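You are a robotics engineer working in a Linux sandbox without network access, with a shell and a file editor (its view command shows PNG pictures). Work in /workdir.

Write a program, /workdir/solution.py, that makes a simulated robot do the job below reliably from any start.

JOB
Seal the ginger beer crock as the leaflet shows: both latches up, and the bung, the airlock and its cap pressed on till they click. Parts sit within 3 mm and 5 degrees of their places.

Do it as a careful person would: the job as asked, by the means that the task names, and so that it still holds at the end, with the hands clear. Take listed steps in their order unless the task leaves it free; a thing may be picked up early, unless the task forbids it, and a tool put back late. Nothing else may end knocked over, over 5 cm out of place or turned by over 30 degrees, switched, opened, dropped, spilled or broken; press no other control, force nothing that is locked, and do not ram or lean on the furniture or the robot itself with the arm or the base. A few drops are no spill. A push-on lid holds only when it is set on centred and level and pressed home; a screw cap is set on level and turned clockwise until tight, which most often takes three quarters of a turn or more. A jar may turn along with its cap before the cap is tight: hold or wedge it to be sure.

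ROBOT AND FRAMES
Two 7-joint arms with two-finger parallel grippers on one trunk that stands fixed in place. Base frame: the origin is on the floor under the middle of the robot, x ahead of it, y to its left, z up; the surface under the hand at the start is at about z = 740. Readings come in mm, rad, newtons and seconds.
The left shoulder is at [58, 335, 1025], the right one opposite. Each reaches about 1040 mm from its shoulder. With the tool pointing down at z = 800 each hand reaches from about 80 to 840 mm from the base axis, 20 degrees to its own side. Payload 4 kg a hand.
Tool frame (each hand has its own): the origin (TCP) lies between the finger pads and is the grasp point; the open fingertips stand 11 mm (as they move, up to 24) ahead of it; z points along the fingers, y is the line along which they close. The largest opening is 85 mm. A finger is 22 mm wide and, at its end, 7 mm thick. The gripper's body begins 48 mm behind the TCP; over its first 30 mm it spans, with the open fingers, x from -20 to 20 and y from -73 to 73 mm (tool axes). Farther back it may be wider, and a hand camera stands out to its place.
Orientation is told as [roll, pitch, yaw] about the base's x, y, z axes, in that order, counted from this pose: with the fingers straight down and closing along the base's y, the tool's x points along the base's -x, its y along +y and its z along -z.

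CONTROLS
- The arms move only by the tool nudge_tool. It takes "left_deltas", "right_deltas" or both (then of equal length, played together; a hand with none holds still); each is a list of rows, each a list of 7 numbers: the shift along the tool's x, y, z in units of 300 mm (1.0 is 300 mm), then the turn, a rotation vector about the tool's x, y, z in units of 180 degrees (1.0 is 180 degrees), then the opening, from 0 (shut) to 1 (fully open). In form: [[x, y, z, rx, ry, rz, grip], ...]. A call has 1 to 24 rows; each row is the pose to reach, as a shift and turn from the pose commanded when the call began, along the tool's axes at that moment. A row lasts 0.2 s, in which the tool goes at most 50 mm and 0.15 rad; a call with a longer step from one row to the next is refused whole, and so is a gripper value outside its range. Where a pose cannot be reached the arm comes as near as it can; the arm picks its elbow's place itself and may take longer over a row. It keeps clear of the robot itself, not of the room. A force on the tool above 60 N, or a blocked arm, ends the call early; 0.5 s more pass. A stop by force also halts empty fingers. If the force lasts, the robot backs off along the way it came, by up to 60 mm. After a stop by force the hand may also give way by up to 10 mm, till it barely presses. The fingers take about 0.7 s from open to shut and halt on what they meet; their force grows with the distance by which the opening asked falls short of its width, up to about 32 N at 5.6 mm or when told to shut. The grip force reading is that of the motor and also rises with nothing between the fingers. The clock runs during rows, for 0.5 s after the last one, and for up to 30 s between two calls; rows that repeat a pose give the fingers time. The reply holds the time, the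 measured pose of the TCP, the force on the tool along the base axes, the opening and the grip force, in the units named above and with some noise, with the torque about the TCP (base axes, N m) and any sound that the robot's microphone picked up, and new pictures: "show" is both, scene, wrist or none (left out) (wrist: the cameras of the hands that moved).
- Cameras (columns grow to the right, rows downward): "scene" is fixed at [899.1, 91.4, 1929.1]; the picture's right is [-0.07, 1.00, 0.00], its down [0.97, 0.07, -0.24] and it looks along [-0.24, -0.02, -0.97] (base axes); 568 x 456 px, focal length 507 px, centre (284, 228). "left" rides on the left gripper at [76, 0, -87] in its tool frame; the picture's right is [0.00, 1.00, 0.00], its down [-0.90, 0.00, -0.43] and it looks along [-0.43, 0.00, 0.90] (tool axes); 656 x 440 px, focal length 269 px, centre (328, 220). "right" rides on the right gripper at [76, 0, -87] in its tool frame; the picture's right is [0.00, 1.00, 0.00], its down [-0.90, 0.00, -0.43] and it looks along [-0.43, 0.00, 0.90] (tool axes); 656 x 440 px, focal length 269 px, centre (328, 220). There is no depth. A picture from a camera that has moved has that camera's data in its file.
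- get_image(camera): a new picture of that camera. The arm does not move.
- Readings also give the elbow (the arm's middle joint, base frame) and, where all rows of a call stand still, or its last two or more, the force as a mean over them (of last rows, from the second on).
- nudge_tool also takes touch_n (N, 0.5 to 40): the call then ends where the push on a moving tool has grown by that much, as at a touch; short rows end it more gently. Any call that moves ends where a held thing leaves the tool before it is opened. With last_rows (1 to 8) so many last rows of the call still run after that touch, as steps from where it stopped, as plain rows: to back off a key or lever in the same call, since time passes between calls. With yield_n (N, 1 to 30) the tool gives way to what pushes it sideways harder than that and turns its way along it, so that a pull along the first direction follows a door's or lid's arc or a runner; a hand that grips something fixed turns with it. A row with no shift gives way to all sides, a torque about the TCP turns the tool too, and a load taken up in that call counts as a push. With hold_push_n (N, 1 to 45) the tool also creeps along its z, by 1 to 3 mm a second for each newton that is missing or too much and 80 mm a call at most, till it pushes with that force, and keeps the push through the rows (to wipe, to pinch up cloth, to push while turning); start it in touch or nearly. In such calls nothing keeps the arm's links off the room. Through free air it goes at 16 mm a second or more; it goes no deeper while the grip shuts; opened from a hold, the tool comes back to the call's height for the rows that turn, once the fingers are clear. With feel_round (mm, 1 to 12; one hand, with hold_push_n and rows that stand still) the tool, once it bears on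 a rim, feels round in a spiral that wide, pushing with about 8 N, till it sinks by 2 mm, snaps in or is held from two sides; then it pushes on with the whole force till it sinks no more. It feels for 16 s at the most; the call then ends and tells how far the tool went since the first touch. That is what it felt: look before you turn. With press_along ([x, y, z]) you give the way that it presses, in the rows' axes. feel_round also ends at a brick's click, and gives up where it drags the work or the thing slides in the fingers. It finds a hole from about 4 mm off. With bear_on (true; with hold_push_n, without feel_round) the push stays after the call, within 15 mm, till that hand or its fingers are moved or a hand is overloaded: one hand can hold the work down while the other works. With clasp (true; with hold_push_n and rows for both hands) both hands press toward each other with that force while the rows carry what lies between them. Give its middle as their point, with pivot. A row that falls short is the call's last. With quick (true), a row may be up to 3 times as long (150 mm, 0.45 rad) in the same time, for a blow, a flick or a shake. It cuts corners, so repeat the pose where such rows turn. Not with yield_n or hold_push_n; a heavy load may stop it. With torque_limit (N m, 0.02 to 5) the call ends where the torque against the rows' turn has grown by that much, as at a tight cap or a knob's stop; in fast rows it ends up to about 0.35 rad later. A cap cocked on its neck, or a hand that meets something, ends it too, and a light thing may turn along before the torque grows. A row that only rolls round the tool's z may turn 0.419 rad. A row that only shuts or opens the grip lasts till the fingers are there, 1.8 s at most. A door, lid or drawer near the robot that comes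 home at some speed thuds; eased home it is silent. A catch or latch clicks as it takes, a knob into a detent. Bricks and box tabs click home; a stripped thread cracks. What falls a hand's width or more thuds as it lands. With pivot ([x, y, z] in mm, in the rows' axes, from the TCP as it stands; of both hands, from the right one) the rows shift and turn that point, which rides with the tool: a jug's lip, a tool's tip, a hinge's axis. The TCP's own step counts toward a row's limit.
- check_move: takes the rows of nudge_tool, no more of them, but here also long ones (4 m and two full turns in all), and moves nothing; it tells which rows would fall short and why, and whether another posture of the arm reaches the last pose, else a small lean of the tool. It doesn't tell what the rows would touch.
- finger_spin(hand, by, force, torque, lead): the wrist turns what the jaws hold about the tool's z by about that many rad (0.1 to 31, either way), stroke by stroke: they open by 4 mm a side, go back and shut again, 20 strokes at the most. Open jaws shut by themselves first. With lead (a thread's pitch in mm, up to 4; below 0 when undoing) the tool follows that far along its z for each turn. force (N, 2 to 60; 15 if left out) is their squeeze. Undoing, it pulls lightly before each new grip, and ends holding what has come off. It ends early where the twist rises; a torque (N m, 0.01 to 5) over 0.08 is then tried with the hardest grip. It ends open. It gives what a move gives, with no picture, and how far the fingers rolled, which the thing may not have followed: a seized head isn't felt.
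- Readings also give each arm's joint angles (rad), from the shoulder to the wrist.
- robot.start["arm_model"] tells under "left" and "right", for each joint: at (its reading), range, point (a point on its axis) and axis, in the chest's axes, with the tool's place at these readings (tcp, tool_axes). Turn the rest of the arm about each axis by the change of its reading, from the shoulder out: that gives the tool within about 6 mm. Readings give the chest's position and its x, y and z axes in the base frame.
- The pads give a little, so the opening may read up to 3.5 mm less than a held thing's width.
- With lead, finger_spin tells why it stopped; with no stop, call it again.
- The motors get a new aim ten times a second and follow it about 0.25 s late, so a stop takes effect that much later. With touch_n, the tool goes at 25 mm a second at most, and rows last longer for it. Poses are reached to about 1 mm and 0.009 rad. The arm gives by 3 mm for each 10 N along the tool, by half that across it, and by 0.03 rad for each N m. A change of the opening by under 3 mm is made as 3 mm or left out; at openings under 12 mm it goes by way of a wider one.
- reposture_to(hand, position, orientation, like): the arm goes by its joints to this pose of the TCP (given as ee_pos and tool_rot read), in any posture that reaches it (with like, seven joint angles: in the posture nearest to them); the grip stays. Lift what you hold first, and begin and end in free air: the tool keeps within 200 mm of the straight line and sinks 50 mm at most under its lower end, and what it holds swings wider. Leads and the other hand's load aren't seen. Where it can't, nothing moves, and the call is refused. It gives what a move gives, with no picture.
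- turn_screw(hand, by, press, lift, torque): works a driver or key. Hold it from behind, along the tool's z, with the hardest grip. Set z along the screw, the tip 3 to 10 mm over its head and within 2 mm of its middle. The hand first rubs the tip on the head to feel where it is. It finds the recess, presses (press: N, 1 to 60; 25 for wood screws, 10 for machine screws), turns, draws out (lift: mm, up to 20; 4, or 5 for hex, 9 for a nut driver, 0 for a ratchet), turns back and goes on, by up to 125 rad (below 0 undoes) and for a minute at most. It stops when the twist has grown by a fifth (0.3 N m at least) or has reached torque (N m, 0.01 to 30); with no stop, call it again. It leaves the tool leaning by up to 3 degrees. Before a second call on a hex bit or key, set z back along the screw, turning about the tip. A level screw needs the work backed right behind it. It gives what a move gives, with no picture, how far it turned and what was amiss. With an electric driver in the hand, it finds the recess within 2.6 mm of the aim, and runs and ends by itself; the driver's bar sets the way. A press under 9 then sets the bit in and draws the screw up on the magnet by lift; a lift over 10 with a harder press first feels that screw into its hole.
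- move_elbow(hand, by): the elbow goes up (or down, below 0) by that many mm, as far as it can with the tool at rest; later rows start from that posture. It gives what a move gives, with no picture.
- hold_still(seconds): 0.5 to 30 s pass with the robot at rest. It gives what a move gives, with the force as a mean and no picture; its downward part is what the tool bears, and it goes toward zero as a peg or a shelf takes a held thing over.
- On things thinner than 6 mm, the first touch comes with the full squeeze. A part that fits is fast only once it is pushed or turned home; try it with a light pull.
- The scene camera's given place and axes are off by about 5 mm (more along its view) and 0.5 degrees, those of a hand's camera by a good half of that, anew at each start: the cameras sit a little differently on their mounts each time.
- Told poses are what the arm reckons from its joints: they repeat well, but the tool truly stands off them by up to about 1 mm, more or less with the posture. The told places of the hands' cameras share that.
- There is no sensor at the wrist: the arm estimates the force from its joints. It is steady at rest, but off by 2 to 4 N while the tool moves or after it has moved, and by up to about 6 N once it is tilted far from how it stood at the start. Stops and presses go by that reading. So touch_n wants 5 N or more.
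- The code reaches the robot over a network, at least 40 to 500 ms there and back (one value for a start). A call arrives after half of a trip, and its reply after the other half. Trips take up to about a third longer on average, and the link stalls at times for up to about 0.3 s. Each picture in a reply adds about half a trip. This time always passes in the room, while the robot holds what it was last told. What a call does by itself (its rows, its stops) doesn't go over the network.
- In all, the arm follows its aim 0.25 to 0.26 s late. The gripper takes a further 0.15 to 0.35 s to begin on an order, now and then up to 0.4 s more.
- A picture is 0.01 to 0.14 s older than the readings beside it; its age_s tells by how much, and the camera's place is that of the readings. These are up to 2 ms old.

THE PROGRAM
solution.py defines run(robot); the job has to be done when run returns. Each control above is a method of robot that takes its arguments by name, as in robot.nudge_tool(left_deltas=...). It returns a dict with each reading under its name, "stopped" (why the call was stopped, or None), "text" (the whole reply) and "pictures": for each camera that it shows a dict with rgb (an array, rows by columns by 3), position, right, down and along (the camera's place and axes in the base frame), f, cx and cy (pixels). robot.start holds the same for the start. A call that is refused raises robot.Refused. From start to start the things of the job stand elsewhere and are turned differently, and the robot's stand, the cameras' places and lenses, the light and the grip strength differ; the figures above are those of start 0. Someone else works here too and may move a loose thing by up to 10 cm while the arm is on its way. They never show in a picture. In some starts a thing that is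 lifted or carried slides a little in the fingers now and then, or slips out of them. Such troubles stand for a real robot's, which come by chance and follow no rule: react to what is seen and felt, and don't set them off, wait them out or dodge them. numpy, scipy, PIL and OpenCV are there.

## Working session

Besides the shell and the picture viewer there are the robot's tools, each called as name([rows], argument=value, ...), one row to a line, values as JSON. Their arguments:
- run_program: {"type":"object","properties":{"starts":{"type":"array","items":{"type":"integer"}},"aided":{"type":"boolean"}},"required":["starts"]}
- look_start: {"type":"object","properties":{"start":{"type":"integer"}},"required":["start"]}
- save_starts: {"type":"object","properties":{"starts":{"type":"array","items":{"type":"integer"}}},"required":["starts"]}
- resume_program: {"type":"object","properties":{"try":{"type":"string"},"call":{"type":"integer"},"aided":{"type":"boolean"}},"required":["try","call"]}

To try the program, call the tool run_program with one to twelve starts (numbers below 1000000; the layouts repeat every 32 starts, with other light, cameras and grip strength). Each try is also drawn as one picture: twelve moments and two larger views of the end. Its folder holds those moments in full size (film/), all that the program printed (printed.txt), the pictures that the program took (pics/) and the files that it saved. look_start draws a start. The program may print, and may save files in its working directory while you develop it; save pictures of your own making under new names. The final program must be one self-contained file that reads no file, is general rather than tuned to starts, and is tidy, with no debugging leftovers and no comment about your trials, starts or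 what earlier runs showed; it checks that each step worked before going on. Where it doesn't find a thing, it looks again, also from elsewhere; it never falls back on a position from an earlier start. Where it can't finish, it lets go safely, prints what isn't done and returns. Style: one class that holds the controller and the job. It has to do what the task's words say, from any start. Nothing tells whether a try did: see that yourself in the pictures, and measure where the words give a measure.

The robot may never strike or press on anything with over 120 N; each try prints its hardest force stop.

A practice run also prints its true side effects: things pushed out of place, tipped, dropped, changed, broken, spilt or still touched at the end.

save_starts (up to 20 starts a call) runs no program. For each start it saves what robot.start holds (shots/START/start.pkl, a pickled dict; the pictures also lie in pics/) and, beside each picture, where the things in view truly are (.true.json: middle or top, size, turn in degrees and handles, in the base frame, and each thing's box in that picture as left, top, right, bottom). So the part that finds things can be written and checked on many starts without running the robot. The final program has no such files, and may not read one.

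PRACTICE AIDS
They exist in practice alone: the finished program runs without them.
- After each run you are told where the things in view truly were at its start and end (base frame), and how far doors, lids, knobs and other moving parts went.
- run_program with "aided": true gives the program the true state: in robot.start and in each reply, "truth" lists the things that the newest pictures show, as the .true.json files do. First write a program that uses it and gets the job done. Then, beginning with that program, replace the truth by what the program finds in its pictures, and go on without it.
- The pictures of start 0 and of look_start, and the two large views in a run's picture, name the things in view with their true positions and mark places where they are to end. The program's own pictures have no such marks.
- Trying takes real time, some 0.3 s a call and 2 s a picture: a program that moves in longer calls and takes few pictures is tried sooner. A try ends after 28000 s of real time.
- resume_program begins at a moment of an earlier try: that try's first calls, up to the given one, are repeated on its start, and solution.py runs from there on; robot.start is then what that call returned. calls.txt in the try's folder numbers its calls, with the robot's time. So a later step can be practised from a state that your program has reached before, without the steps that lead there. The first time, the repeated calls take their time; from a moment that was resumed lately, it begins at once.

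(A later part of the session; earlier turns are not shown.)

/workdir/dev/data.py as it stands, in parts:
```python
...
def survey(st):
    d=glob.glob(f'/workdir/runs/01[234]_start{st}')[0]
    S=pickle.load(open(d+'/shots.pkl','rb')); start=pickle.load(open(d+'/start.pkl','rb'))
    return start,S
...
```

```bash
cd /workdir; cat src/b_kin.py
```

```text
    # ------------------------------------------------------------------ kinematics

    def read_arm(self, hand):
        model = self.robot.start["arm_model"][hand]
        chest = shift(*self.robot.start["chest position"])
        chest[:3, :3] = np.transpose(self.robot.start["chest axes"])
        links, last = [], np.eye(4)
        for point, axis, angle in zip(model["point"], model["axis"], model["at"]):
            upright = Rotation.align_vectors([axis], [UP])[0].as_rotvec()
            frame = chest @ pose_of(point, upright)
            links.append(inv(last) @ frame @ turn(2, -angle))
            last = frame
        tool = pose_of(model["tcp"], Rotation.from_matrix(np.transpose(model["tool_axes"])).as_rotvec())
        arm = Record(links=links, flange=inv(last) @ chest @ tool, range=np.array(model["range"]))
        frames = self.frames(arm, np.zeros(7))
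        heights = frames[[1, 3, 5, 7], 2, 3]
        arm.shoulder = np.append(frames[0, :2, 3], heights[0])
        arm.lengths = np.diff(heights)
        arm.signs = np.sign(frames[:7, 1, 2] + frames[:7, 2, 2])
        arm.stretched = frames[7, :3, :3]
        arm.side = np.sign(arm.shoulder[1])
        return arm

    @staticmethod
    def frames(arm, angles):
        """The poses of the seven joints and of the tool."""
        poses = [np.eye(4)]
        for i, link in enumerate(arm.links):
            poses.append(poses[-1] @ link @ turn(2, angles[..., i]))
        return np.stack(poses[1:] + [poses[-1] @ arm.flange], -3)

    def postures(self, hand, tools):
        """Rough joint angles for tool poses, for a fan of elbow places and both wrist flips."""
        arm = self.arms[hand]
        upper, lower, tail = arm.lengths
        tools = tools[..., None, :, :]
        reach = tools[..., :3, 3] - tail * tools[..., :3, 2] - arm.shoulder
        span = norm(reach, axis=-1, keepdims=True)
        ahead = reach / span
        above = unit(UP - ahead * ahead[..., 2:])
        swivel = np.radians(np.arange(-60, 61, 12.0))[:, None]
        along = np.clip((upper ** 2 - lower ** 2 + span ** 2) / (2 * span), -upper, upper)
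        elbow = along * ahead + np.sqrt(upper ** 2 - along ** 2) * (
            np.cos(swivel) * above + np.sin(swivel) * np.cross(ahead, above))
        angles, basis = [], np.eye(3)
        for link, way in ((elbow, np.where(elbow[..., 0] < 0, -1, 1)), (reach - elbow, 1)):
            x, y, z = np.einsum("...ji,...j->i...", basis, unit(link))
            angles += [np.arctan2(way * y, way * x), way * np.arccos(z.clip(-1, 1))]
            basis = basis @ (turn(2, angles[-2]) @ turn(1, angles[-1]))[..., :3, :3]
        wrist = basis.swapaxes(-1, -2) @ tools[..., :3, :3] @ arm.stretched.T
        flips = [np.stack(angles + [np.arctan2(flip * wrist[..., 1, 2], flip * wrist[..., 0, 2]),
                                    flip * np.arccos(wrist[..., 2, 2].clip(-1, 1)),
                                    np.arctan2(flip * wrist[..., 2, 1], -flip * wrist[..., 2, 0])], -1)
                 for flip in (1, -1)]
        return np.concatenate(flips, -2) * arm.signs

    def polish(self, hand, angles, tool):
        """The exact joint angles for a tool pose that lie nearest to the given ones."""
        for _ in range(15):
            frames = self.frames(self.arms[hand], angles)
            axes, points = frames[:7, :3, 2], frames[:7, :3, 3]
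            jacobian = np.vstack([np.cross(axes, frames[7, :3, 3] - points).T / 1000, axes.T])
            error = np.append((tool - frames[7])[:3, 3] / 1000, step_of(tool @ inv(frames[7]))[1])
            angles = angles + jacobian.T @ np.linalg.solve(jacobian @ jacobian.T + 1e-4 * np.eye(6), error)
        return angles

    # ------------------------------------------------------------------ the room

    @staticmethod
    def hand_balls(opening):
        """Balls (x, y, z, radius) that cover the gripper and its cameras, in the tool frame."""
        half, tip = opening / 2, fingertip(opening)
        side = [(5.5, half + 3, tip - 5.5, 5.5), (-5.5, half + 3, tip - 5.5, 5.5),
                (0, half + 3, tip - 19, 11), (0, half + 9, tip - 42, 16),
                (0, half / 2 + 31, tip - 66, 21), (0, 36, -78, 26), (60, 25, -165, 28)]
        middle = [(0, 0, -76, 27), (0, 0, -105, 42), (0, 0, -145, 45), (0, 0, -195, 47),
                  (0, 0, -250, 47), (82, 0, -97, 26), (52, 0, -108, 13), (-42, 0, -110, 20)]
        return np.vstack([side, np.multiply(side, [1, -1, 1, 1]), middle])

    @staticmethod
    def part_balls(name):
        """Balls that roughly cover a part, in its own frame."""
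        if name in ("ring", "lid"):
            return np.array([(70 * np.cos(a), 70 * np.sin(a), 5, 10) for a in round_angles(12)])
        return np.array([(0, 0, height, radius) for radius, _, low, high in STACKS[name]
                         for height in (low + 4, high - 4)])

    @staticmethod
    def carry(pose, balls):
        centres = apply(pose, balls[:, :3])
        return np.concatenate([centres, np.broadcast_to(balls[:, 3:], centres.shape[:-1] + (1,))], -1)

    @staticmethod
    def link_balls(frames):
        """Balls that cover an arm from the shoulder to the wrist."""
        blend = np.array([[.5, .5, 0], [.25, .75, 0], [0, 1, 0], [0, .7, .3], [0, .35, .65], [0, 0, 1]])
        centres = blend @ frames[..., 1:6:2, :3, 3]
        radii = np.broadcast_to([54.0, 54, 68, 52, 50, 58], centres.shape[:-1])
        return np.concatenate([centres, radii[..., None]], -1)

    def body(self, hand, angles):
        """Balls that cover an arm, its hand and what that holds."""
        frames = self.frames(self.arms[hand], angles)
        balls, held = self.hand_balls(max(self.opening[hand], self.width(hand))), self.held[hand]
        if held:
            balls = np.vstack([balls, self.carry(held.pose, self.part_balls(held.name))])
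        return np.concatenate([self.link_balls(frames), self.carry(frames[..., 7, :, :], balls)], -2)

    def latch_pose(self, name, angle):
        """The pose of a latch's pivot: y along the hinge and z along the lever."""
        pivot = turn(2, np.pi * LATCHES.index(name)) @ shift(LATCH.radius, 0, LATCH.height)
        return self.things["crock"] @ pivot @ turn(1, angle)

    @staticmethod
    def shape(name, pose):
        """A thing's solids: (pose of the middle, half sizes, bore). A box has no bore."""
        if name == "block":
            return [(pose @ shift(z=BLOCK[2] / 2), BLOCK / 2, None)]
        if name == "leaflet":
            board = pose @ turn(0, -BOARD.lean) @ shift(0, 40, BOARD.length / 2)
            return [(board, np.array([BOARD.width / 2 + 8, 46, BOARD.length / 2 + 8]), None)]
        if name in LATCHES:
            return [(pose @ shift(-6, 0, 29), np.array([14.0, 14, 33]), None)]
        return [(pose @ shift(z=(low + high) / 2), np.array([radius, (high - low) / 2]), bore)
                for radius, bore, low, high in STACKS[name]]

    def solids(self, skip=()):
        poses = dict(self.things, **{name: self.latch_pose(name, angle) for name, angle in self.latches.items()})
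        return [solid for name, pose in poses.items() if name not in skip for solid in self.shape(name, pose)]

    def gaps(self, hand, balls, skip=(), other=None):
        """The least distance from a set of balls to each obstacle.

        The walls aren't seen, so the arms keep to the width that the robot and the things take up.
        """
        centres, radii = balls[..., :3], balls[..., 3]
        spans = [(pose[1, 3], STACKS[name][0][0] + 15 if name in ("rest", "lid") else 60)
                 for name, pose in self.things.items()]
        low = min([self.free_y[0]] + [y - size for y, size in spans])
        high = max([self.free_y[1]] + [y + size for y, size in spans])
        floor = TABLE if self.surveyed else TABLE + BOARD.length * np.cos(BOARD.lean)
        gaps = [centres[..., 2] - floor, centres[..., 1] - low + 20, high + 20 - centres[..., 1],
                centres[..., 0] + 90]
        for pose, half, bore in self.solids(skip):
            local = np.abs(apply(inv(pose), centres))
            if bore is not None:
                local = np.stack([np.hypot(local[..., 0], local[..., 1]), local[..., 2]], -1)
            gaps.append(norm(hinge(local - half), axis=-1))
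        for arm in self.arms.values():
            gaps.append(norm((centres - arm.shoulder)[..., :2], axis=-1) - 65
                        + hinge(centres[..., 2] - arm.shoulder[2]))
        if other is None:
            other = self.joints(self.other(hand))
        large = self.body(self.other(hand), other)
        large = large[large[:, 3] > 15]
        squared = (centres ** 2).sum(-1)[..., None] - 2 * centres @ large[:, :3].T + (large[:, :3] ** 2).sum(-1)
        gaps.append((np.sqrt(hinge(squared)) - large[:, 3]).min(-1) - 15)
        return np.stack([(gap - radii).min(-1) for gap in gaps], -1)

    # ------------------------------------------------------------------ planning

    def rate(self, hand, tools, opening, skip=()):
        """Rate sequences of tool poses (..., step, 4, 4) that are to be run without a change of posture.

        Gives each one's cost (infinite where it can't be done) and its joint angles at the first step.
        """
        arm, shape = self.arms[hand], tools.shape[:-3]
        tools = tools.reshape((-1,) + tools.shape[-3:])
        other = self.parked.get(self.other(hand))
        costs, starts = np.full(len(tools), np.inf), np.zeros((len(tools), 7))
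        span = norm(tools[..., :3, 3] - arm.lengths[2] * tools[..., :3, 2] - arm.shoulder, axis=-1).max(1)
        spare = arm.lengths[:2].sum() - span
        live = np.flatnonzero(spare > 10)
        gaps = self.gaps(hand, self.carry(tools[live], self.hand_balls(opening)), skip, other).min(1)
        live, gaps = live[gaps.min(1) > 1], gaps[gaps.min(1) > 1]
        crowding = (hinge(1 - gaps / 22) ** 2).sum(1) * 6 + hinge(1 - spare[live] / 45) ** 2 * 4

        angles = self.postures(hand, tools[live]).swapaxes(1, 2)
        margin = np.minimum(angles - arm.range[:, 0], arm.range[:, 1] - angles).min(2)
        bend = np.abs(angles[..., 5]).min(2)
        smooth = np.abs(np.diff(angles, axis=2, prepend=angles[:, :, :1])).max((2, 3)) < 1.2
        usable = smooth & (margin[..., ::2].min(-1) > 0.4) & (margin.min(-1) > 0.12) & (bend > 0.25)
        frames = self.frames(arm, angles[usable])
        gaps = self.gaps(hand, self.link_balls(frames), skip, other).min(1)
        strain = np.full(usable.shape, np.inf)
        strain[usable] = (np.where(gaps.min(1) > 15, 0, np.inf) + (hinge(1 - gaps / 50) ** 2).sum(1) * 3
                          + (hinge(0.7 - margin[usable][:, [0, 2, 4, 6]]) ** 2).sum(1) * 6
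                          + hinge(0.3 - margin[usable][:, 5]) * 8 + hinge(0.6 - bend[usable]) * 3
                          + np.abs(angles[usable][:, 0, [0, 2]]).sum(1) * 0.3)
        costs[live] = crowding + strain.min(1)
        starts[live] = angles[np.arange(len(live)), strain.argmin(1), 0]
        return costs.reshape(shape), starts.reshape(shape + (7,))

    @staticmethod
    def effort(start, goal):
        change = np.abs(goal - start)
        return 0.5 * change.max(-1) + 0.15 * change.sum(-1)

    def choose(self, hand, tools, extra=0.0, opening=None, skip=()):
        """The best of several sequences of tool poses, or None if none can be done."""
        costs, starts = self.rate(hand, tools, self.opening[hand] if opening is None else opening, skip)
        costs = costs + extra + self.effort(self.joints(hand), starts)
        best = np.unravel_index(costs.argmin(), costs.shape)
        if np.isfinite(costs[best]):
            return Record(hand=hand, cost=costs[best], index=best, tools=tools[best], angles=starts[best])
        return None

    def route(self, hand, goal):
        """Postures that lead to the goal by straight joint moves, clear of everything."""
        arm, start = self.arms[hand], self.joints(hand)
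        ends = self.gaps(hand, self.body(hand, np.array([start, goal])))

        def clear(angles):
            distances = [np.abs(angles - end).max(-1)[:, None] for end in (start, goal)]
            need = np.minimum(np.minimum(*(gap - 3 + 40 * hinge(far - 0.1)
                                           for gap, far in zip(ends, distances))), 25)
            return (self.gaps(hand, self.body(hand, angles)) > need).all(-1)

        def passable(a, b):
            return clear(np.linspace(a, b, int(np.abs(b - a).max() / 0.03) + 2)).all()

        if passable(start, goal):
            return [goal]
        for spread in (0.15, 0.3, 0.5, 0.8):
            nodes = start + self.random.uniform(-0.1, 1.1, (500, 1)) * (goal - start)
            nodes = nodes + self.random.normal(0, spread, nodes.shape)
            nodes = nodes.clip(arm.range[:, 0] + 0.3, arm.range[:, 1] - 0.3)
            nodes = np.vstack([start, goal, nodes[clear(nodes)][:70]])
            lengths = self.effort(nodes[:, None], nodes[None]) + 0.25
            checked = set()
            for _ in range(250):
                total, before = dijkstra(lengths, indices=1, return_predecessors=True)
                if not np.isfinite(total[0]):
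                    break
                path = [0]
                while path[-1] != 1:
                    path.append(before[path[-1]])
                for a, b in set(zip(path, path[1:])) - checked:
                    if not passable(nodes[a], nodes[b]):
                        lengths[a, b] = lengths[b, a] = 0
                        break
                    checked.add((a, b))
                else:
                    return list(nodes[path[1:]])
        raise InterruptedError(f"no clear way for the {hand} arm")
```

```bash
cd /workdir; cat src/c_ctl.py src/d_vis.py
```

```text
    # ------------------------------------------------------------------ moving

    @staticmethod
    def other(hand):
        return HANDS[hand == "left"]

    def joints(self, hand):
        return np.array(self.state[hand + "_joint angles"], float)

    def width(self, hand):
        return self.state[hand + "_gripper_width"]

    def tool(self, hand):
        rotation = Rotation.from_euler("xyz", self.state[hand + "_tool_rot"])
        return pose_of(self.state[hand + "_ee_pos"], rotation.as_rotvec()) @ DOWN

    def note(self, reply):
        """Take in a reply; gives why the call was stopped, if it was."""
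        self.state = reply
        self.heard += " ".join(line for line in reply["text"].splitlines() if "heard" in line)
        return reply["stopped"]

    def glide(self, hand, *tools, pace=40.0, **options):
        """Move the tool along straight lines, by at most pace mm a row."""
        path = [self.tool(hand)]
        for tool in tools:
            origin = path[-1]
            offset, rotation = step_of(inv(origin) @ tool)
            rows = int(max(norm(offset) / pace, norm(rotation) / 0.14)) + 1
            path += [origin @ pose_of(offset * i / rows, rotation * i / rows) for i in range(1, rows + 1)]
        for first in range(1, len(path), 24):
            steps = [step_of(inv(path[first - 1]) @ tool) for tool in path[first:first + 24]]
            rows = [[*(offset / 300).tolist(), *(rotation / np.pi).tolist(), self.opening[hand] / FULL_OPEN]
                    for offset, rotation in steps]
            stopped = self.note(self.robot.nudge_tool(**{hand + "_deltas": rows}, **options))
            if stopped:
                return stopped
        return None

    def stay(self, hand, rows, **options):
        row = [0.0] * 6 + [self.opening[hand] / FULL_OPEN]
        return self.note(self.robot.nudge_tool(**{hand + "_deltas": [row] * rows}, **options))

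    def set_opening(self, hand, opening):
        self.opening[hand] = float(min(opening, FULL_OPEN))
        self.stay(hand, 2)

    def swing(self, hand, goal, tool=None):
        """One straight move of the joints, in halves where it is long or the tool's way is curved."""
        start = self.joints(hand)
        tools = self.frames(self.arms[hand], np.linspace(start, goal, 9))[:, 7]
        way, change = tools[:, :3, 3], np.abs(goal - start).max()
        direct = (norm(way - np.linspace(way[0], way[-1], 9), axis=1).max() < 110
                  and way[:, 2].min() > way[[0, -1], 2].min() - 25 and change < 1.6)
        if direct:
            tool = tools[-1] if tool is None else tool
            with warnings.catch_warnings():
                warnings.simplefilter("ignore")
                angles = Rotation.from_matrix((tool @ DOWN)[:3, :3]).as_euler("xyz")
            try:
                stopped = self.note(self.robot.reposture_to(
                    hand=hand, position=tool[:3, 3].tolist(), orientation=angles.tolist(), like=goal.tolist()))
            except self.robot.Refused as refusal:
                stopped = str(refusal) if change < 0.25 else None
                direct = False
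            if stopped:
                raise InterruptedError(stopped)
        if not direct:
            self.swing(hand, (start + goal) / 2)
            self.swing(hand, goal, tool)

    def travel(self, plan):
        """Bring a hand to the first pose of a plan."""
        hand = plan.hand
        self.park(self.other(hand))
        *corners, goal = self.route(hand, self.polish(hand, plan.angles, plan.tools[0]))
        for corner in corners:
            self.swing(hand, corner)
        self.swing(hand, goal, plan.tools[0])

    def park(self, hand):
        if hand in self.parked and np.abs(self.joints(hand) - self.parked[hand]).max() > 0.1:
            for corner in self.route(hand, self.parked[hand]):
                self.swing(hand, corner)

    def lookout(self, hand, heading, lean):
        """A plan that holds the hand high up in front of its shoulder, leaning toward a heading."""
        arm = self.arms[hand]
        wrists = shift(np.array([340, 370, 400]), arm.side * 280, 1420)
        tools = wrists @ turn(2, heading) @ turn(1, -lean) @ shift(z=-arm.lengths[2]) @ turn(2, np.pi) @ DOWN
        return self.choose(hand, tools[:, None], np.array([0, 2, 4]))

    # ------------------------------------------------------------------ pictures

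    def look(self, camera):
        return self.prepare(camera, self.robot.get_image(camera=camera)["pictures"][camera])

    def prepare(self, camera, picture):
        """A view: the camera, colours against the table's, edge directions and what the robot hides."""
        axes = Rotation.from_matrix(np.transpose([picture[key] for key in ("right", "down", "along")]))
        logs = np.log(cv2.GaussianBlur(np.asarray(picture["rgb"], np.float32), (0, 0), 0.8) + 10)
        view = Record(camera=camera, told=pose_of(picture["position"], axes.as_rotvec()), f=picture["f"],
                      centre=np.array([picture["cx"], picture["cy"]]) - 0.5, logs=logs)
        view.carried = {held.name: self.tool(hand) @ held.pose for hand, held in self.held.items() if held}
        view.free = self.unhidden(view)

        across, down = (cv2.Sobel(logs, -1, *order, scale=1 / 8) for order in ((1, 0), (0, 1)))
        energy = (across ** 2 + down ** 2).sum(-1)
        energy += 5 * np.median(energy) + 0.025 ** 2
        view.edges = np.dstack([(across ** 2 - down ** 2).sum(-1) / energy, 2 * (across * down).sum(-1) / energy])
        view.edges *= view.free[..., None]

        view.colour = logs @ np.float32([[1, 0, 1 / 3], [-1, -1, 1 / 3], [0, 1, 1 / 3]])
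        spots = self.project(view, self.table_grid(15.0, TABLE)[8:-8, 8:-8].reshape(-1, 3))
        table = self.sample(view.colour, spots[self.sample(view.free, spots) > 0.9])
        if len(table) < 30:
            table = view.colour[view.free > 0]
        greyness = norm(table[:, :2] - np.median(table[:, :2], 0), axis=1)
        view.colour -= np.median(table[greyness <= np.median(greyness)], 0)
        return view

    def unhidden(self, view):
        """One where the view is clear of the robot, else zero."""
        free = np.ones(view.logs.shape[:2], np.float32)
        for hand in HANDS:
            if hand == view.camera:
                half, tip = self.width(hand) / 2, fingertip(self.width(hand))
                finger = [(11.5, half, half + 9, tip + 1), (11.5, half, half + 9, tip - 38)]
                links = [(12, half, half + 17, tip - 35), (21, 8 + half / 2, 70, tip - 78),
                         (19, half, half + 25, tip - 55)]
                palm = [(31, 0, 45, -66), (31, 0, 45, -80), (-30, 0, 45, -62)]
                for piece, side in itertools.product((finger, links, palm), (1, -1)):
                    corners = np.array([(sign * x, side * y, z) for x, *ys, z in piece for y in ys for sign in (1, -1)])
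                    spots = self.project(view, apply(self.tool(hand), corners))
                    cv2.fillConvexPoly(free, cv2.convexHull(spots.round().astype(np.int32)), 0)
                balls = self.link_balls(self.frames(self.arms[hand], self.joints(hand)))[:3]
            else:
                frames = self.frames(self.arms[hand], self.joints(hand))
                balls = np.vstack([self.link_balls(frames), self.carry(frames[7], self.hand_balls(self.width(hand)))])
            depths = apply(inv(view.told), balls[:, :3])[:, 2]
            for spot, radius, depth in zip(self.project(view, balls[:, :3]), balls[:, 3], depths):
                if depth > 2 * radius:
                    cv2.circle(free, spot.round().astype(int).tolist(), int(1.25 * view.f * radius / depth), 0, -1)
        free[:2] = free[-2:] = free[:, :2] = free[:, -2:] = 0
        return cv2.erode(free, np.ones((3, 3)))

    def eye(self, view):
        return view.told @ pose_of(*self.mount[view.camera].reshape(2, 3))

    def project(self, view, points):
        to_camera = inv(self.eye(view))
        local = points @ to_camera[:3, :3].T + to_camera[:3, 3]
        return (view.centre + view.f * local[..., :2] / np.maximum(local[..., 2:], 1.0)).clip(-9000, 9000)

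    @staticmethod
    def sample(image, spots):
        """Values of an image at pixel places; zero outside it."""
        count = spots[..., 0].size
        flat = np.resize(spots.astype(np.float32), (count // 1024 + 1, 1024, 2))
        values = cv2.remap(image, flat, None, cv2.INTER_LINEAR).reshape((-1,) + image.shape[2:])
        return values[:count].reshape(spots.shape[:-1] + image.shape[2:])

    @staticmethod
    def table_grid(pitch, height):
        """Points over all of the table that the arms can reach."""
        return np.stack(np.meshgrid(np.arange(200, 1130, pitch), np.arange(-720, 721, pitch), height,
                                    indexing="ij"), -1)[:, :, 0]

    @staticmethod
    def likeness(name, colours):
        mean, spread = np.float32(COLOURS[name])
        return np.exp(-0.25 * (((colours - mean) / spread) ** 2).sum(-1))

    @staticmethod
    def blocked(points, eye, solids):
        """Which points the solids hide from an eye."""
        hidden = np.zeros(len(points), bool)
        for pose, half, bore in solids:
            start = apply(inv(pose), points)
            ray = apply(inv(pose), eye[None]) - start + 1e-9
            flat = slice(0 if bore is None else -1, None)
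            cuts = (np.multiply.outer([[-1], [1]], half[flat] - 0.8) - start[:, flat]) / ray[:, flat]
            enter, leave = hinge(cuts.min(0).max(1)), np.minimum(cuts.max(0).min(1), 1)
            inside = enter < leave
            if bore is not None:
                start, ray = start[:, :2], ray[:, :2]
                nearest = np.clip(-(start * ray).sum(1) / (ray ** 2).sum(1), enter, leave)
                radii = norm(start + np.array([nearest, enter, leave])[..., None] * ray, axis=-1)
                inside &= (radii[0] < half[0] - 0.8) & (radii.max(0) > bore + 0.8 * (bore > 0))
            hidden |= inside
        return hidden

    @staticmethod
    def contour(name, eye):
        """Points on a thing's edges and the steps between them, for an eye in the thing's frame."""
        points, steps, lines = [], [], []
        if name in CIRCLES:
            for radius, height, facing in CIRCLES[name]:
                angles = round_angles(int(radius) + 16)
                outward = np.stack([np.cos(angles), np.sin(angles), 0 * angles], 1)
                rim = radius * outward + height * UP
                shows = ((eye - rim) * outward).sum(1) * facing * (eye[2] - height) <= 0
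                points.append(rim[shows])
                steps.append(np.cross(UP, outward[shows]) * radius * angles[1])
            for radius, _, low, high in STACKS[name]:
                if norm(eye[:2]) > radius:
                    for side in (1, -1):
                        angle = np.arctan2(eye[1], eye[0]) + side * np.arccos(radius / norm(eye[:2]))
                        lines.append([(radius * np.cos(angle), radius * np.sin(angle), z) for z in (low, high)])
        elif name in LATCHES:
            corners = [(0, -13, 12), (0, -13, 60), (0, 13, 60), (0, 13, 12)]
            lines = zip(corners, corners[1:])
        else:
            corners = np.array([(-1, -1, 0), (1, -1, 0), (1, 1, 0), (-1, 1, 0), (-1, -1, 0)]) / 2
            if name == "block":
                corners = (corners + UP) * BLOCK
            else:
                corners = apply(turn(0, np.pi / 2 - BOARD.lean), (corners + [0, 0.5, 0]) * [BOARD.width, BOARD.length, 0])
            lines = zip(corners, corners[1:])
        for a, b in lines:
            step = np.subtract(b, a)
            count = int(np.sqrt(norm(step)) * 1.6) + 1
            points.append(a + np.outer(np.arange(count) + 0.5, step / count))
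            steps.append(np.tile(step / count, (count, 1)))
        return np.vstack(points), np.vstack(steps)

    def outline(self, name, pose, view):
        """The edges of a thing that a view should show: points, normals and lengths in the picture."""
        eye = self.eye(view)[:3, 3]
        points, steps = self.contour(name, apply(inv(pose), eye[None])[0])
        points, steps = apply(pose, points), steps @ pose[:3, :3].T
        spots = self.project(view, points)
        along = self.project(view, points + steps / 2) - self.project(view, points - steps / 2)
        solids = self.solids(skip=(name,)) + [
            solid for other, carried in view.carried.items() if other != name for solid in self.shape(other, carried)]
        own = self.blocked(points, eye, self.shape(name, pose) if name in CIRCLES else [])
        shown = ~own & ~self.blocked(points, eye, solids) & (self.sample(view.free, spots) > 0.9)
        return Record(points=points[shown], normals=unit(along[shown]) @ [[0, -1], [1, 0]],
                      lengths=norm(along[shown], axis=1), share=shown.sum() / max((~own).sum(), 1))

    def match(self, name, poses, view, offsets):
        """How well the view's edges bear out each pose, shifted by each offset: from 0 to 1."""
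        scores, shares = [], []
        for pose in poses:
            outline = self.outline(name, pose, view)
            x, y = outline.normals.T
            wanted = np.stack([x * x - y * y, 2 * x * y], 1) * outline.lengths[:, None]
            found = self.sample(view.edges, self.project(view, outline.points + offsets[:, None]))
            scores.append(np.einsum("opc,pc->o", found, wanted) / (outline.lengths.sum() + 15))
            shares.append(outline.share)
        return np.array(scores), np.array(shares)

    def trace(self, name, pose, view, reach):
        """Pair a thing's edge points with the sharpest edges within so many pixels of them."""
        outline = self.outline(name, pose, view)
        span = np.arange(-reach - 0.5, reach + 0.51, 0.25)
        spots = self.project(view, outline.points)[:, None] + span[:, None] * outline.normals[:, None]
        profile = self.sample(view.logs, spots)
        slope = norm(profile[:, 4:] - profile[:, :-4], axis=-1)
        peak = np.zeros(slope.shape, bool)
        peak[:, 1:-1] = (slope[:, 1:-1] >= slope[:, :-2]) & (slope[:, 1:-1] >= slope[:, 2:])
        best = (peak * np.sqrt(slope) * np.exp(-(span[2:-2] / reach) ** 2)).argmax(1)
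        rows = np.arange(len(best))
        sharpness = slope[rows, best] * peak[rows, best]
        weights = np.sqrt(np.minimum(outline.lengths / 4, 1)) * sharpness ** 2 / (sharpness ** 2 + 0.05 ** 2)
        return Record(view=view, points=apply(inv(pose), outline.points), spots=spots[rows, best + 2],
                      normals=outline.normals * weights[:, None])

    def misfit(self, traces, pose):
        """How far, in weighted pixels, the traced edges lie from those of a pose."""
        return np.concatenate([((self.project(trace.view, apply(pose, trace.points)) - trace.spots)
                                * trace.normals).sum(1) for trace in traces])

    def fit(self, name, pose, views, frame, slack):
        """Fit a pose to the edges. slack: how far it may shift along and turn about the frame's axes."""
        slack = np.array(slack, float)
        free, values = np.flatnonzero(slack), np.zeros(np.count_nonzero(slack))

        def moved(values):
            change = np.zeros(6)
            change[free] = values * slack[free]
            return frame @ pose_of(change[:3], change[3:]) @ inv(frame) @ pose

        for reach in (3.0, 2.0, 1.5):
            traces = [self.trace(name, moved(values), view, reach) for view in views]
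            values = least_squares(lambda v: np.append(self.misfit(traces, moved(v)), 0.5 * v), values,
                                   loss="soft_l1", f_scale=0.4, max_nfev=8).x
        return moved(values)
```

```bash
cd /workdir; cat src/d_vis2.py; cat dev/data.py dev/vt.py t9.py dev/survey_collect.py
```

```text
    # ------------------------------------------------------------------ finding things

    @staticmethod
    def flat_offsets(reach, pitch):
        """Shifts along x and y, on a grid."""
        steps = np.arange(-reach, reach + pitch / 2, pitch)
        return np.array([(x, y, 0) for x in steps for y in steps if np.hypot(x, y) <= reach + pitch / 2])

    def agree(self, name, poses, views, reach):
        """Of several poses, each shifted on the level by up to reach, the one that the views bear out best."""
        poses = np.array(poses)
        totals, weights, shifts = np.zeros(len(poses)), np.zeros(len(poses)), np.zeros((len(poses), 3))
        for view in views:
            pixel = norm(self.eye(view)[:3, 3] - poses[0, :3, 3]) / view.f
            if self.outline(name, poses[0], view).share < 0.15:
                continue
            offsets = self.flat_offsets(reach * (1.5 if view.camera == "scene" else 1), max(1.2 * pixel, reach / 10))
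            scores, shares = self.match(name, poses, view, offsets)
            weight = shares * min(2 / pixel, 2)
            totals += weight * scores.max(1)
            weights += weight
            shifts += (weight * scores.max(1))[:, None] * offsets[scores.argmax(1)]
        scores = totals / (weights + 0.3)
        best = scores.argmax()
        return Record(score=scores[best], pose=shift(*shifts[best] / max(totals[best], 1e-6)) @ poses[best])

    def blobs(self, name, views, height, region):
        """The places, best first, where the views have a patch of a thing's colour and size at a height."""
        pitch = 4.0
        grid = self.table_grid(pitch, height)
        coarse = grid[1::3, 1::3]
        solids = self.solids(skip=set(self.things) - {"leaflet", "crock", "lid"} | {name})
        sums, counts = np.zeros(grid.shape[:2]), np.zeros(grid.shape[:2])
        for view in views:
            spots = self.project(view, grid)
            hidden = self.blocked(coarse.reshape(-1, 3), self.eye(view)[:3, 3], solids).reshape(coarse.shape[:2])
            shown = self.sample(view.free, spots) * cv2.resize(np.float32(~hidden), grid.shape[1::-1])
            colours = self.sample(view.colour, spots)
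            if name == "airlock":
                coded = (colours * shown[..., None] * 150 + 128).clip(0, 255).astype(np.uint8)
                colours = colours - (cv2.medianBlur(coded, 31) - 128.0) / 150
            sums += shown * self.likeness(name, colours)
            counts += shown
        x, y = np.mgrid[-30:31, -30:31] * pitch
        outer = {"block": BLOCK[1] / 2, "airlock": 18}.get(name) or max(tube[0] for tube in STACKS[name])
        inner = {"crock": 70, "ring": 71, "lid": 30}.get(name, -1)
        strength = np.full(sums.shape, -1.0)
        for yaw in round_angles(24)[:12] if name == "block" else [None]:
            if yaw is None:
                radius = np.hypot(x, y)
            else:
                radius = np.maximum(np.abs(x * np.cos(yaw) + y * np.sin(yaw)) - (BLOCK[0] - BLOCK[1]) / 2,
                                    np.abs(y * np.cos(yaw) - x * np.sin(yaw)))
            core, halo = (np.float64(mask) / mask.sum() for mask in (
                (radius > inner) & (radius <= outer), (radius > outer + 10) & (radius <= outer + 22)))
            means = [cv2.filter2D(sums, -1, mask) / (cv2.filter2D(counts, -1, mask) + 0.3) for mask in (core, halo)]
            strength = np.maximum(strength, means[0] - means[1])
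        strength *= region(grid)
        places = []
        while len(places) < 5 and strength.max() > 0.07 + 0.3 * (places[0][1] if places else 0):
            peak = grid[np.unravel_index(strength.argmax(), strength.shape)]
            places.append((peak, strength.max()))
            strength[norm(grid - peak, axis=-1) < outer + 12] = 0
        return places

    def supports(self, name):
        """What a thing may rest on: (height, test whether points lie over it)."""
        supports = [(TABLE + 12 * (name == "ring"), lambda grid: True)]
        if name in SMALL and "block" in self.things:
            to_block = inv(self.things["block"])
            supports.append((TABLE + BLOCK[2], lambda grid: (np.abs(apply(to_block, grid))[..., :2] < BLOCK[:2] / 2).all(-1)))
        return supports

    def ways_to_rest(self, name):
        """The poses in which a thing may rest on a level face, with its middle over the origin."""
        if name == "block":
            return list(turn(2, round_angles(72)[:36]))
        poses = [] if name == "airlock" else [np.eye(4)]
        if name == "airlock" or name in SMALL and name in self.fallen:
            radius, _, _, length = STACKS[name][-1]
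            poses += list(turn(2, round_angles(30)) @ shift(z=radius) @ turn(1, np.pi / 2) @ shift(z=-length / 2))
        return poses

    def find(self, name, views):
        """Search the views for a thing; gives the pose that fits best and its score."""
        views = [view for view in views if view.free.any()]
        ways = np.array(self.ways_to_rest(name))
        top = {"block": BLOCK[2], "airlock": 17.5, "lid": 10, "crock": 110}.get(name) or STACKS[name][-1][3] - 4
        found = [Record(score=0.0, pose=None)]
        for height, region in self.supports(name):
            for place, strength in self.blobs(name, views, height + top, region):
                result = self.agree(name, shift(place[0], place[1], height) @ ways, views, 10)
                result.score *= min(strength + 0.6, 1)
                found.append(result)
        if name == "airlock" and "block" in self.things:
            found.append(self.agree(name, self.things["block"] @ shift(np.array([-75, 75]), 0, BLOCK[2] - 22), views, 6))
        found.sort(key=lambda result: -result.score)
        found[0].rest = [round(r.score, 2) for r in found[1:3]]
        return found[0]

    def find_leaflet(self, views):
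        """The leaflet is the one large patch of white paper that is full of print."""
        maps = []
        for view in views:
            print_density = cv2.blur(norm(view.edges, axis=-1), (25, 25))
            paper = cv2.blur(self.likeness("leaflet", view.colour) * view.free, (15, 15))
            maps.append(np.float32((np.minimum(paper / 0.5, 1) * np.minimum(print_density / 0.3, 1) - 0.45) * view.free))
        face = np.array([(u, v, 0) for u in np.linspace(-0.43, 0.43, 6) * BOARD.width
                         for v in np.linspace(0.1, 0.9, 5) * BOARD.length])
        tilt = turn(0, np.pi / 2 - BOARD.lean)

        def best(places, yaws):
            scores = np.zeros((len(yaws), len(places)))
            for (i, yaw), (view, image) in itertools.product(enumerate(yaws), zip(views, maps)):
                board = turn(2, yaw) @ tilt
                facing = unit(self.eye(view)[:3, 3] - places - board[:3, 1] * BOARD.length / 2) @ board[:3, 2]
                spots = self.project(view, places[:, None] + apply(board, face))
                scores[i] += self.sample(image, spots).mean(1) * np.clip(facing * 4, 0, 1)
            i, j = np.unravel_index(scores.argmax(), scores.shape)
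            return places[j], yaws[i], scores.max()

        place, yaw, _ = best(self.table_grid(40.0, TABLE)[:, 4:-4].reshape(-1, 3), round_angles(24))
        place, yaw, strength = best(place + self.flat_offsets(50, 10), yaw + np.radians(np.arange(-15, 16, 3)))
        result = self.agree("leaflet", shift(*place) @ turn(2, yaw + np.radians(np.arange(-10, 11, 1.0))), views, 35)
        result.rest = strength
        return result

import pickle,glob,numpy as np,sys
sys.path.insert(0,'/workdir/dev'); sys.path.insert(0,'/workdir')
from mont import mont
import importlib.util
def load_sol(parts='abcdef'):
    src=''.join(open(f).read() for f in sorted(glob.glob('/workdir/src/*.py')) if f.split('/')[-1][0] in parts)
    open('/tmp/sol.py','w').write(src)
    sp=importlib.util.spec_from_file_location('sol','/tmp/sol.py'); m=importlib.util.module_from_spec(sp); sp.loader.exec_module(m); return m
NAMES={'stoneware crock':'crock','sealing ring':'ring','crock lid':'lid','rubber bung':'bung','airlock':'airlock','airlock float':'float','airlock cap':'cap','wooden parts block':'block','leaflet':'leaflet','wooden cross rest':'rest'}
def survey(st):
    d=glob.glob(f'/workdir/runs/01[234]_start{st}')[0]
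    S=pickle.load(open(d+'/shots.pkl','rb')); start=pickle.load(open(d+'/start.pkl','rb'))
    return start,S
def poses(m,T):
    P={}
    for n,k in NAMES.items():
        t=T.get(n)
        if not t: continue
        c=np.array(t['centre'],float); y=np.radians(t['yaw']); z=t['foot_top_z'][0]
        if k=='leaflet': P[k]=m.shift(c[0],c[1],740)@m.turn(2,y)@m.shift(y=-96)
        elif k=='block': P[k]=m.shift(c[0],c[1],z)@m.turn(2,y+np.pi/2)
        elif k=='airlock' and t['tilt']>45: P[k]=m.shift(c[0],c[1],757.5)@m.turn(2,y)@m.turn(1,np.pi/2)@m.shift(z=-36)
        else: P[k]=m.shift(c[0],c[1],z)@m.turn(2,y)
    if 'block' not in P and 'float' in P: P['block']=P['float']@m.turn(2,np.pi/2)@m.shift(25,0,-29)
    if 'rest' not in P and 'ring' in P: P['rest']=P['ring']@m.shift(z=-12)
    return P
from dev.data import *
import cv2
np.set_printoptions(precision=2,suppress=True,linewidth=160)
class Rb: pass
def make(m,start):
    r=Rb(); r.start=start; return m.CrockSealer(r)
def mkview(s,shot):
    s.state=shot['rep']; v=s.prepare(shot['cam'],shot['pic']); v.rgb=shot['pic']['rgb']; v.tag=shot['tag']; return v
def draw(s,v,items,k=1,mask=True,col=(0,255,0)):
    im=cv2.resize(np.ascontiguousarray(v.rgb),None,fx=k,fy=k,interpolation=cv2.INTER_CUBIC)
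    if mask:
        f=cv2.resize(v.free,None,fx=k,fy=k,interpolation=cv2.INTER_NEAREST); e=(cv2.dilate(f,np.ones((3,3)))!=f); im[e]=(255,0,255)
    for n,p in items:
        o=s.outline(n,p,v)
        for u in (s.project(v,o.points)+.5)*k-.5: cv2.circle(im,(int(round(u[0]*16)),int(round(u[1]*16))),16 if k>1 else 8,col,-1,cv2.LINE_AA,4)
    return im
from dev.vt import *
import time
from multiprocessing import Pool
m=load_sol()
def one(st):
    start,S=survey(st); P=poses(m,S[0]['T']); s=make(m,start); t=time.time()
    V=[mkview(s,x) for x in S if x['tag']!='park' or x['cam']=='scene']; out=f'{st} '
    for n in('leaflet','crock','lid','ring','block','cap','float','bung','airlock'):
        r=s.find_leaflet(V) if n=='leaflet' else s.find(n,V)
        if r.pose is None: out+=n[:3]+' NONE | '; continue
        s.things[n]=r.pose
        e='?' if n not in P else '%.0f'%np.linalg.norm(r.pose[:3,3]-P[n][:3,3]) if n!='airlock' else '%.0f/%.0f'%(np.linalg.norm((r.pose-P[n])[:3]@[0,0,36,1]),np.degrees(np.arccos(np.clip(r.pose[:3,2]@P[n][:3,2],-1,1))))
        rest=r.rest if n=='leaflet' else (r.rest+[0])[0]
        out+=f'{n[:3]} {e} {r.score*100:.0f}/{rest*100:.0f} | '
    im=[draw(s,v,[(n,p) for n,p in s.things.items()],mask=False) for v in V[3:]]
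    return out+'%.0fs'%(time.time()-t),im
if __name__=='__main__':
    sts=[int(a) for a in sys.argv[1:]] or range(32,64)
    cv2.setNumThreads(1)
    with Pool(2) as p: R=p.map(one,sts)
    for o,_ in R: print(o)
    mont(sum([i for _,i in R[:4]],[]),'m.png',3,.9)

import pickle,time
def run(robot):
    s=CrockSealer(robot); shots=[]; T={}
    def note(rep):
        t=rep.get('truth')
        if t:
            for x in (t['things'] if isinstance(t,dict) else t): T[x['name']]=x
    def keep(cam,P,tag):
        shots.append(dict(tag=tag,cam=cam,pic=P,rep={k:v for k,v in s.state.items() if k not in('pictures','arm_model','truth')},T=T))
    def pic(cam,tag):
        rep=robot.get_image(camera=cam); note(rep); keep(cam,rep['pictures'][cam],tag)
    note(robot.start)
    for c,P in robot.start['pictures'].items(): keep(c,P,'start')
    try:
        for h in HANDS:
            p=s.lookout(h,0,.6); s.travel(p); pic(h,'out')
            p=s.lookout(h,0,0); s.travel(p); s.parked[h]=s.joints(h); pic(h,'park')
        pic('scene','park')
        print('t',s.state['t'])
    finally:
        pickle.dump(shots,open('shots.pkl','wb')); pickle.dump({k:v for k,v in robot.start.items() if k not in('pictures','truth')},open('start.pkl','wb'))
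```

View /workdir/start0/pics/000_scene.png

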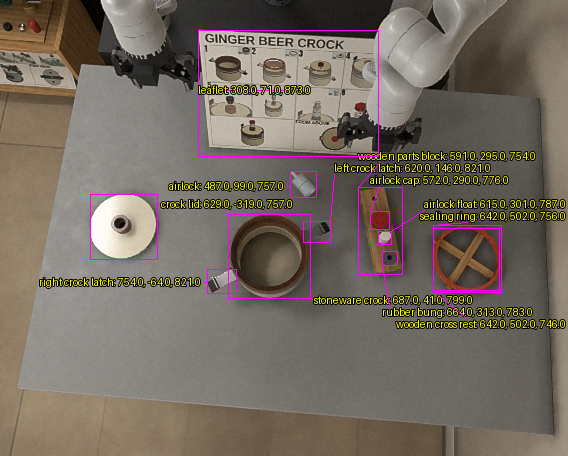

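```bash
cd /workdir; export OMP_NUM_THREADS=1; python3 t9.py 42 39 44 45; cat dev/mont.py; ls runs
```

```text
42 lea ? 61/188 | cro 6 68/0 | lid 3 85/0 | rin 11 70/0 | blo 975 24/21 | cap 42 38/0 | flo 41 49/23 | bun 39 49/35 | air 981/90 26/26 | 4s
39 lea ? 67/155 | cro 3 71/20 | lid 2 85/0 | rin 1 78/0 | blo 4 61/39 | cap 3 63/0 | flo 2 63/37 | bun 2 66/34 | air 187/90 36/31 | 5s
44 lea ? 73/186 | cro 6 74/12 | lid 3 84/0 | rin 9 76/0 | blo 6 60/33 | cap 7 60/22 | flo 6 71/27 | bun 6 64/32 | air 402/90 38/36 | 5s
45 lea ? 40/173 | cro 4 74/8 | lid 1 84/0 | rin 3 75/0 | blo 4 59/38 | cap 3 62/0 | flo 3 70/37 | bun 3 61/35 | air 1/2 47/40 | 5s
import sys
from PIL import Image
def mont(files,out,cols=2,scale=1,crop=None):
    ims=[Image.open(f).convert('RGB') if isinstance(f,str) else Image.fromarray(f) for f in files]
    if crop: ims=[i.crop(crop) for i in ims]
    if scale!=1: ims=[i.resize((int(i.width*scale),int(i.height*scale)),Image.LANCZOS) for i in ims]
    w=max(i.width for i in ims);h=max(i.height for i in ims)
    W=Image.new('RGB',(w*cols,h*((len(ims)+cols-1)//cols)))
    for k,i in enumerate(ims): W.paste(i,((k%cols)*w,(k//cols)*h))
    W.save(out)
if __name__=='__main__':
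    mont(sys.argv[3:],'/workdir/m.png',int(sys.argv[1]),float(sys.argv[2]))
003_start6
004_start6
005_start20
006_start19
007_start19
008_start19
009_start19
010_start19
011_start19
012_start32
012_start33
012_start34
012_start35
012_start36
012_start37
012_start38
012_start39
012_start40
012_start41
012_start42
012_start43
013_start44
013_start45
013_start46
013_start47
013_start48
013_start49
013_start50
013_start51
013_start52
013_start53
013_start54
013_start55
014_start56
014_start57
014_start58
014_start59
014_start60
014_start61
014_start62
014_start63
```

View /workdir/m.png

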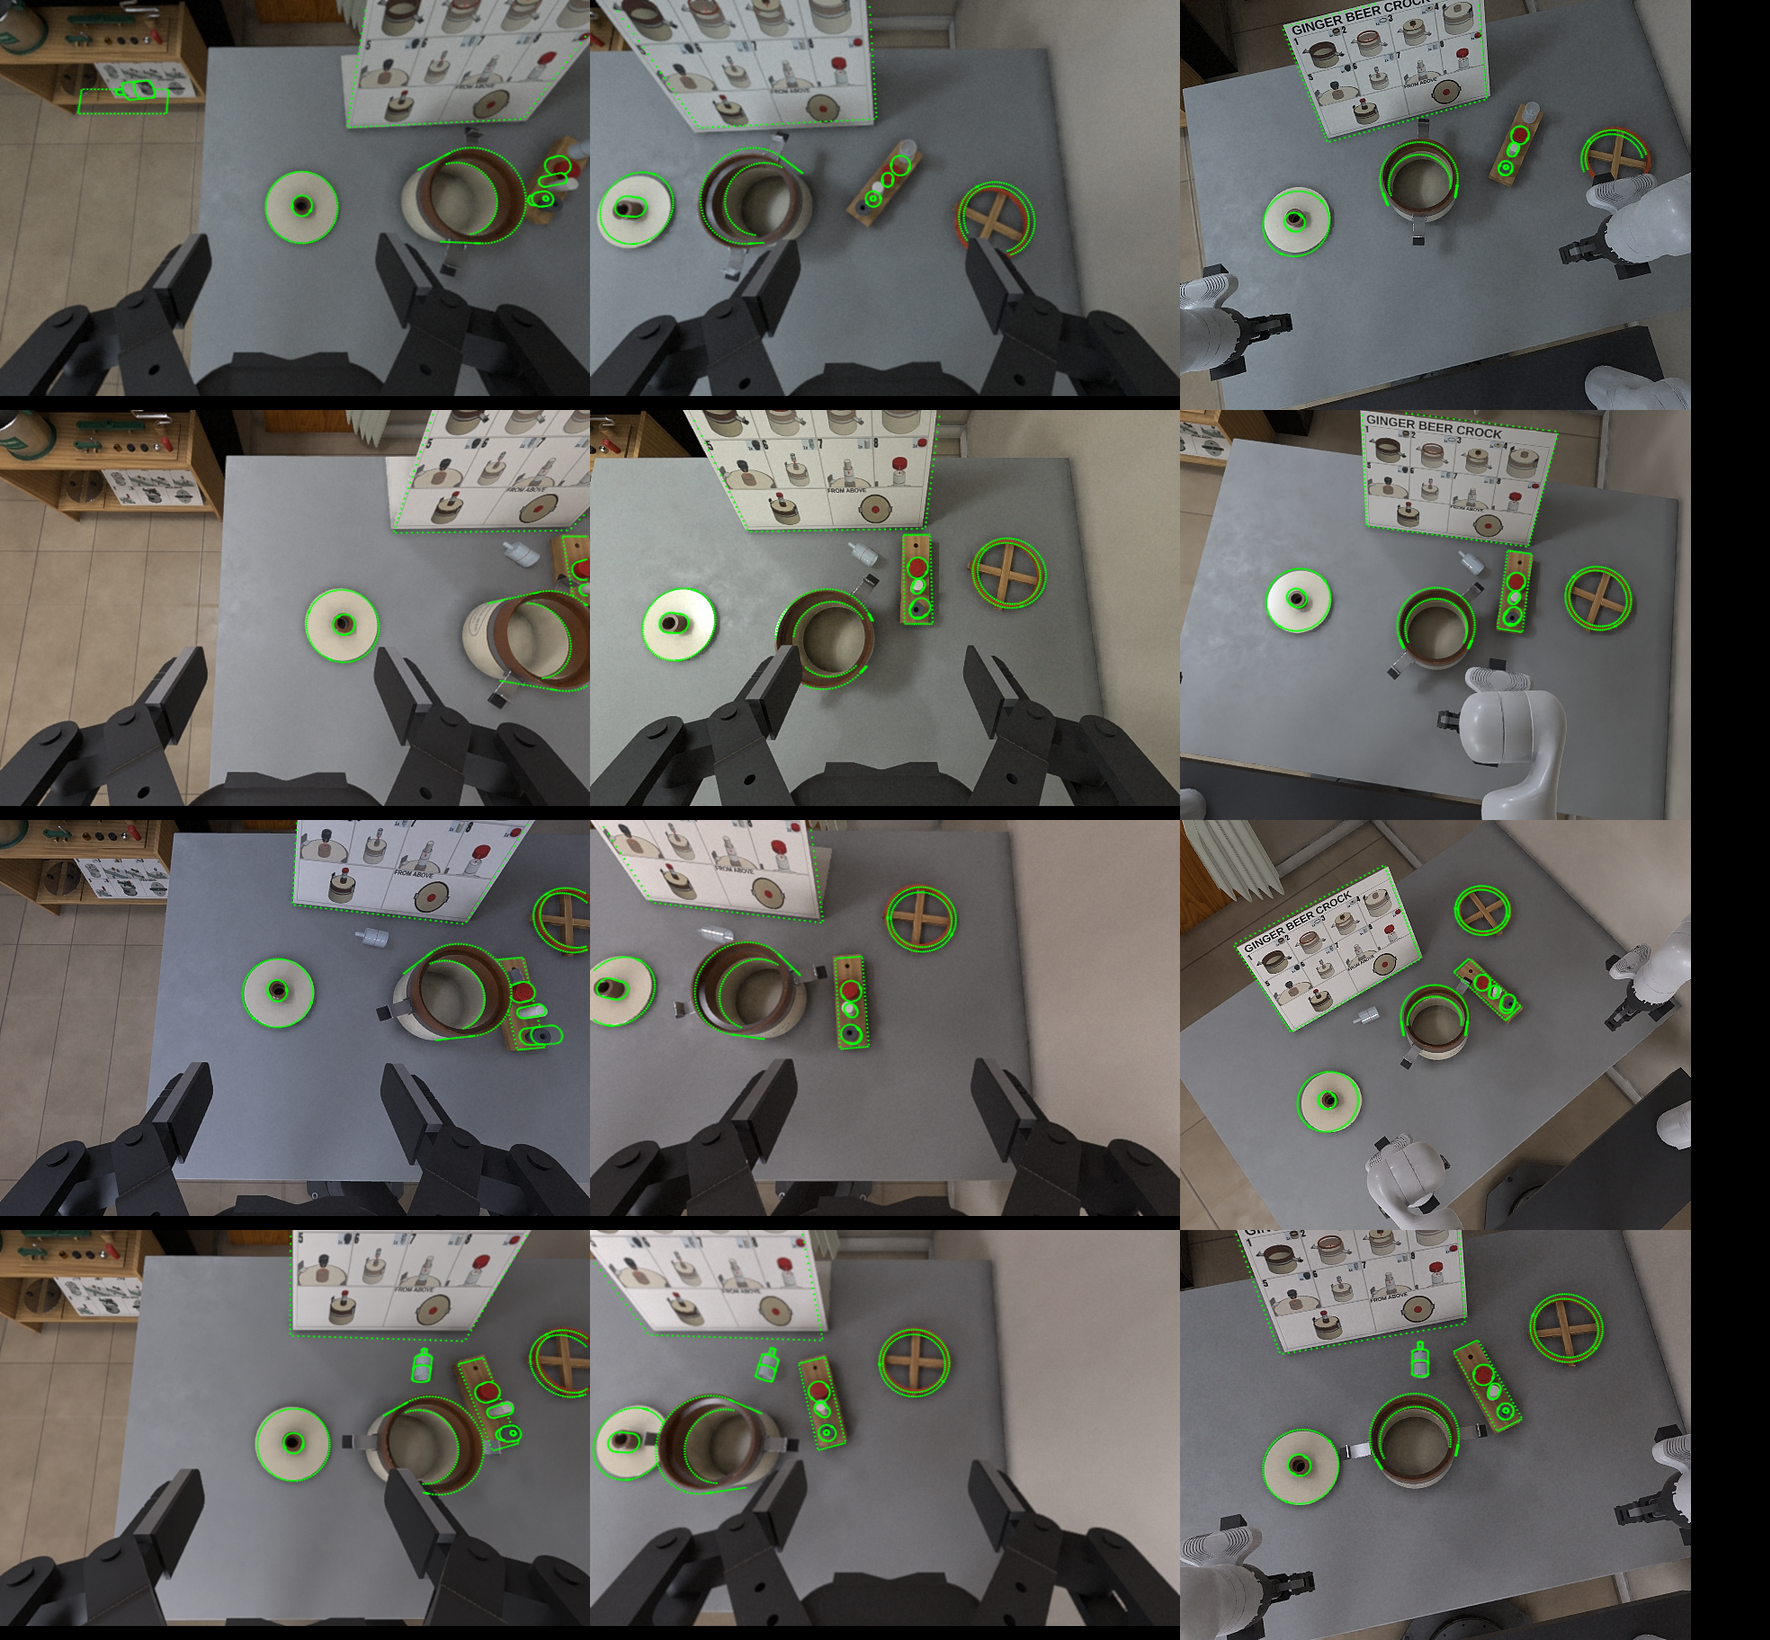

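```bash
cd /workdir; cat t2.py | head -20; python3 - <<'E'
from dev.data import *
for st in range(32,64):
    start,S=survey(st); T=S[0]['T']
    if 'leaflet' in T: t=T['leaflet']; print(st,t['centre'],t['size'],t['yaw'],t['tilt'],t['foot_top_z'])
print(T.keys()); print(T['left crock latch'])
E
```

```text
import json,pickle,numpy as np,glob
from PIL import Image
def truth(i):
    T={}
    for f in glob.glob(f'shots/{i}/pics/*.true.json'):
        for t in json.load(open(f))['things']: T[t['name']]=t
    return T
if __name__=='__main__':
  names=set()
  for i in range(32):
    T=truth(i); names|=set(T)
    d=pickle.load(open(f'shots/{i}/start.pkl','rb'))
    s=f'{i:2d} '
    for n,k in [('stoneware crock','C'),('sealing ring','R'),('crock lid','L'),('wooden parts block','B'),('airlock','A'),('leaflet','F')]:
        t=T.get(n)
        s+=f"{k}({t['centre'][0]:.0f},{t['centre'][1]:.0f},{t['foot_top_z'][0]:.0f};{t['yaw']:.0f}{',t%d'%t['tilt'] if t['tilt'] else ''}) " if t else k+'? '
    print(s)
  print(names)
  for i in range(32):
    T=truth(i)
32 [308.0, 71.0, 873.0] [420.0, 193.0, 265.0] 91.0 0 [740.0, 1005.0]
36 [863.0, 135.0, 873.0] [420.0, 193.0, 265.0] -100.0 0 [740.0, 1005.0]
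37 [347.0, 70.0, 873.0] [420.0, 193.0, 265.0] 89.0 0 [740.0, 1005.0]
47 [894.0, -78.0, 873.0] [420.0, 193.0, 265.0] -90.0 0 [740.0, 1005.0]
58 [838.0, 61.0, 873.0] [420.0, 193.0, 265.0] -79.0 0 [740.0, 1005.0]
60 [857.0, -61.0, 873.0] [420.0, 193.0, 265.0] -93.0 0 [740.0, 1005.0]
dict_keys(['stoneware crock', 'sealing ring', 'crock lid', 'airlock float', 'rubber bung', 'airlock', 'airlock cap', 'left crock latch', 'right crock latch', 'wooden parts block'])
{'name': 'left crock latch', 'centre': [631.0, 43.0, 821.0], 'handles': [[639.0, 55.0, 816.0]], 'moves': 'turns', 'axis': [-0.86, 0.51, 0.0], 'pivot': [614.0, 13.0, 825.0], 'now': 100.0, 'shut_open': [0.0, 100.0]}
```

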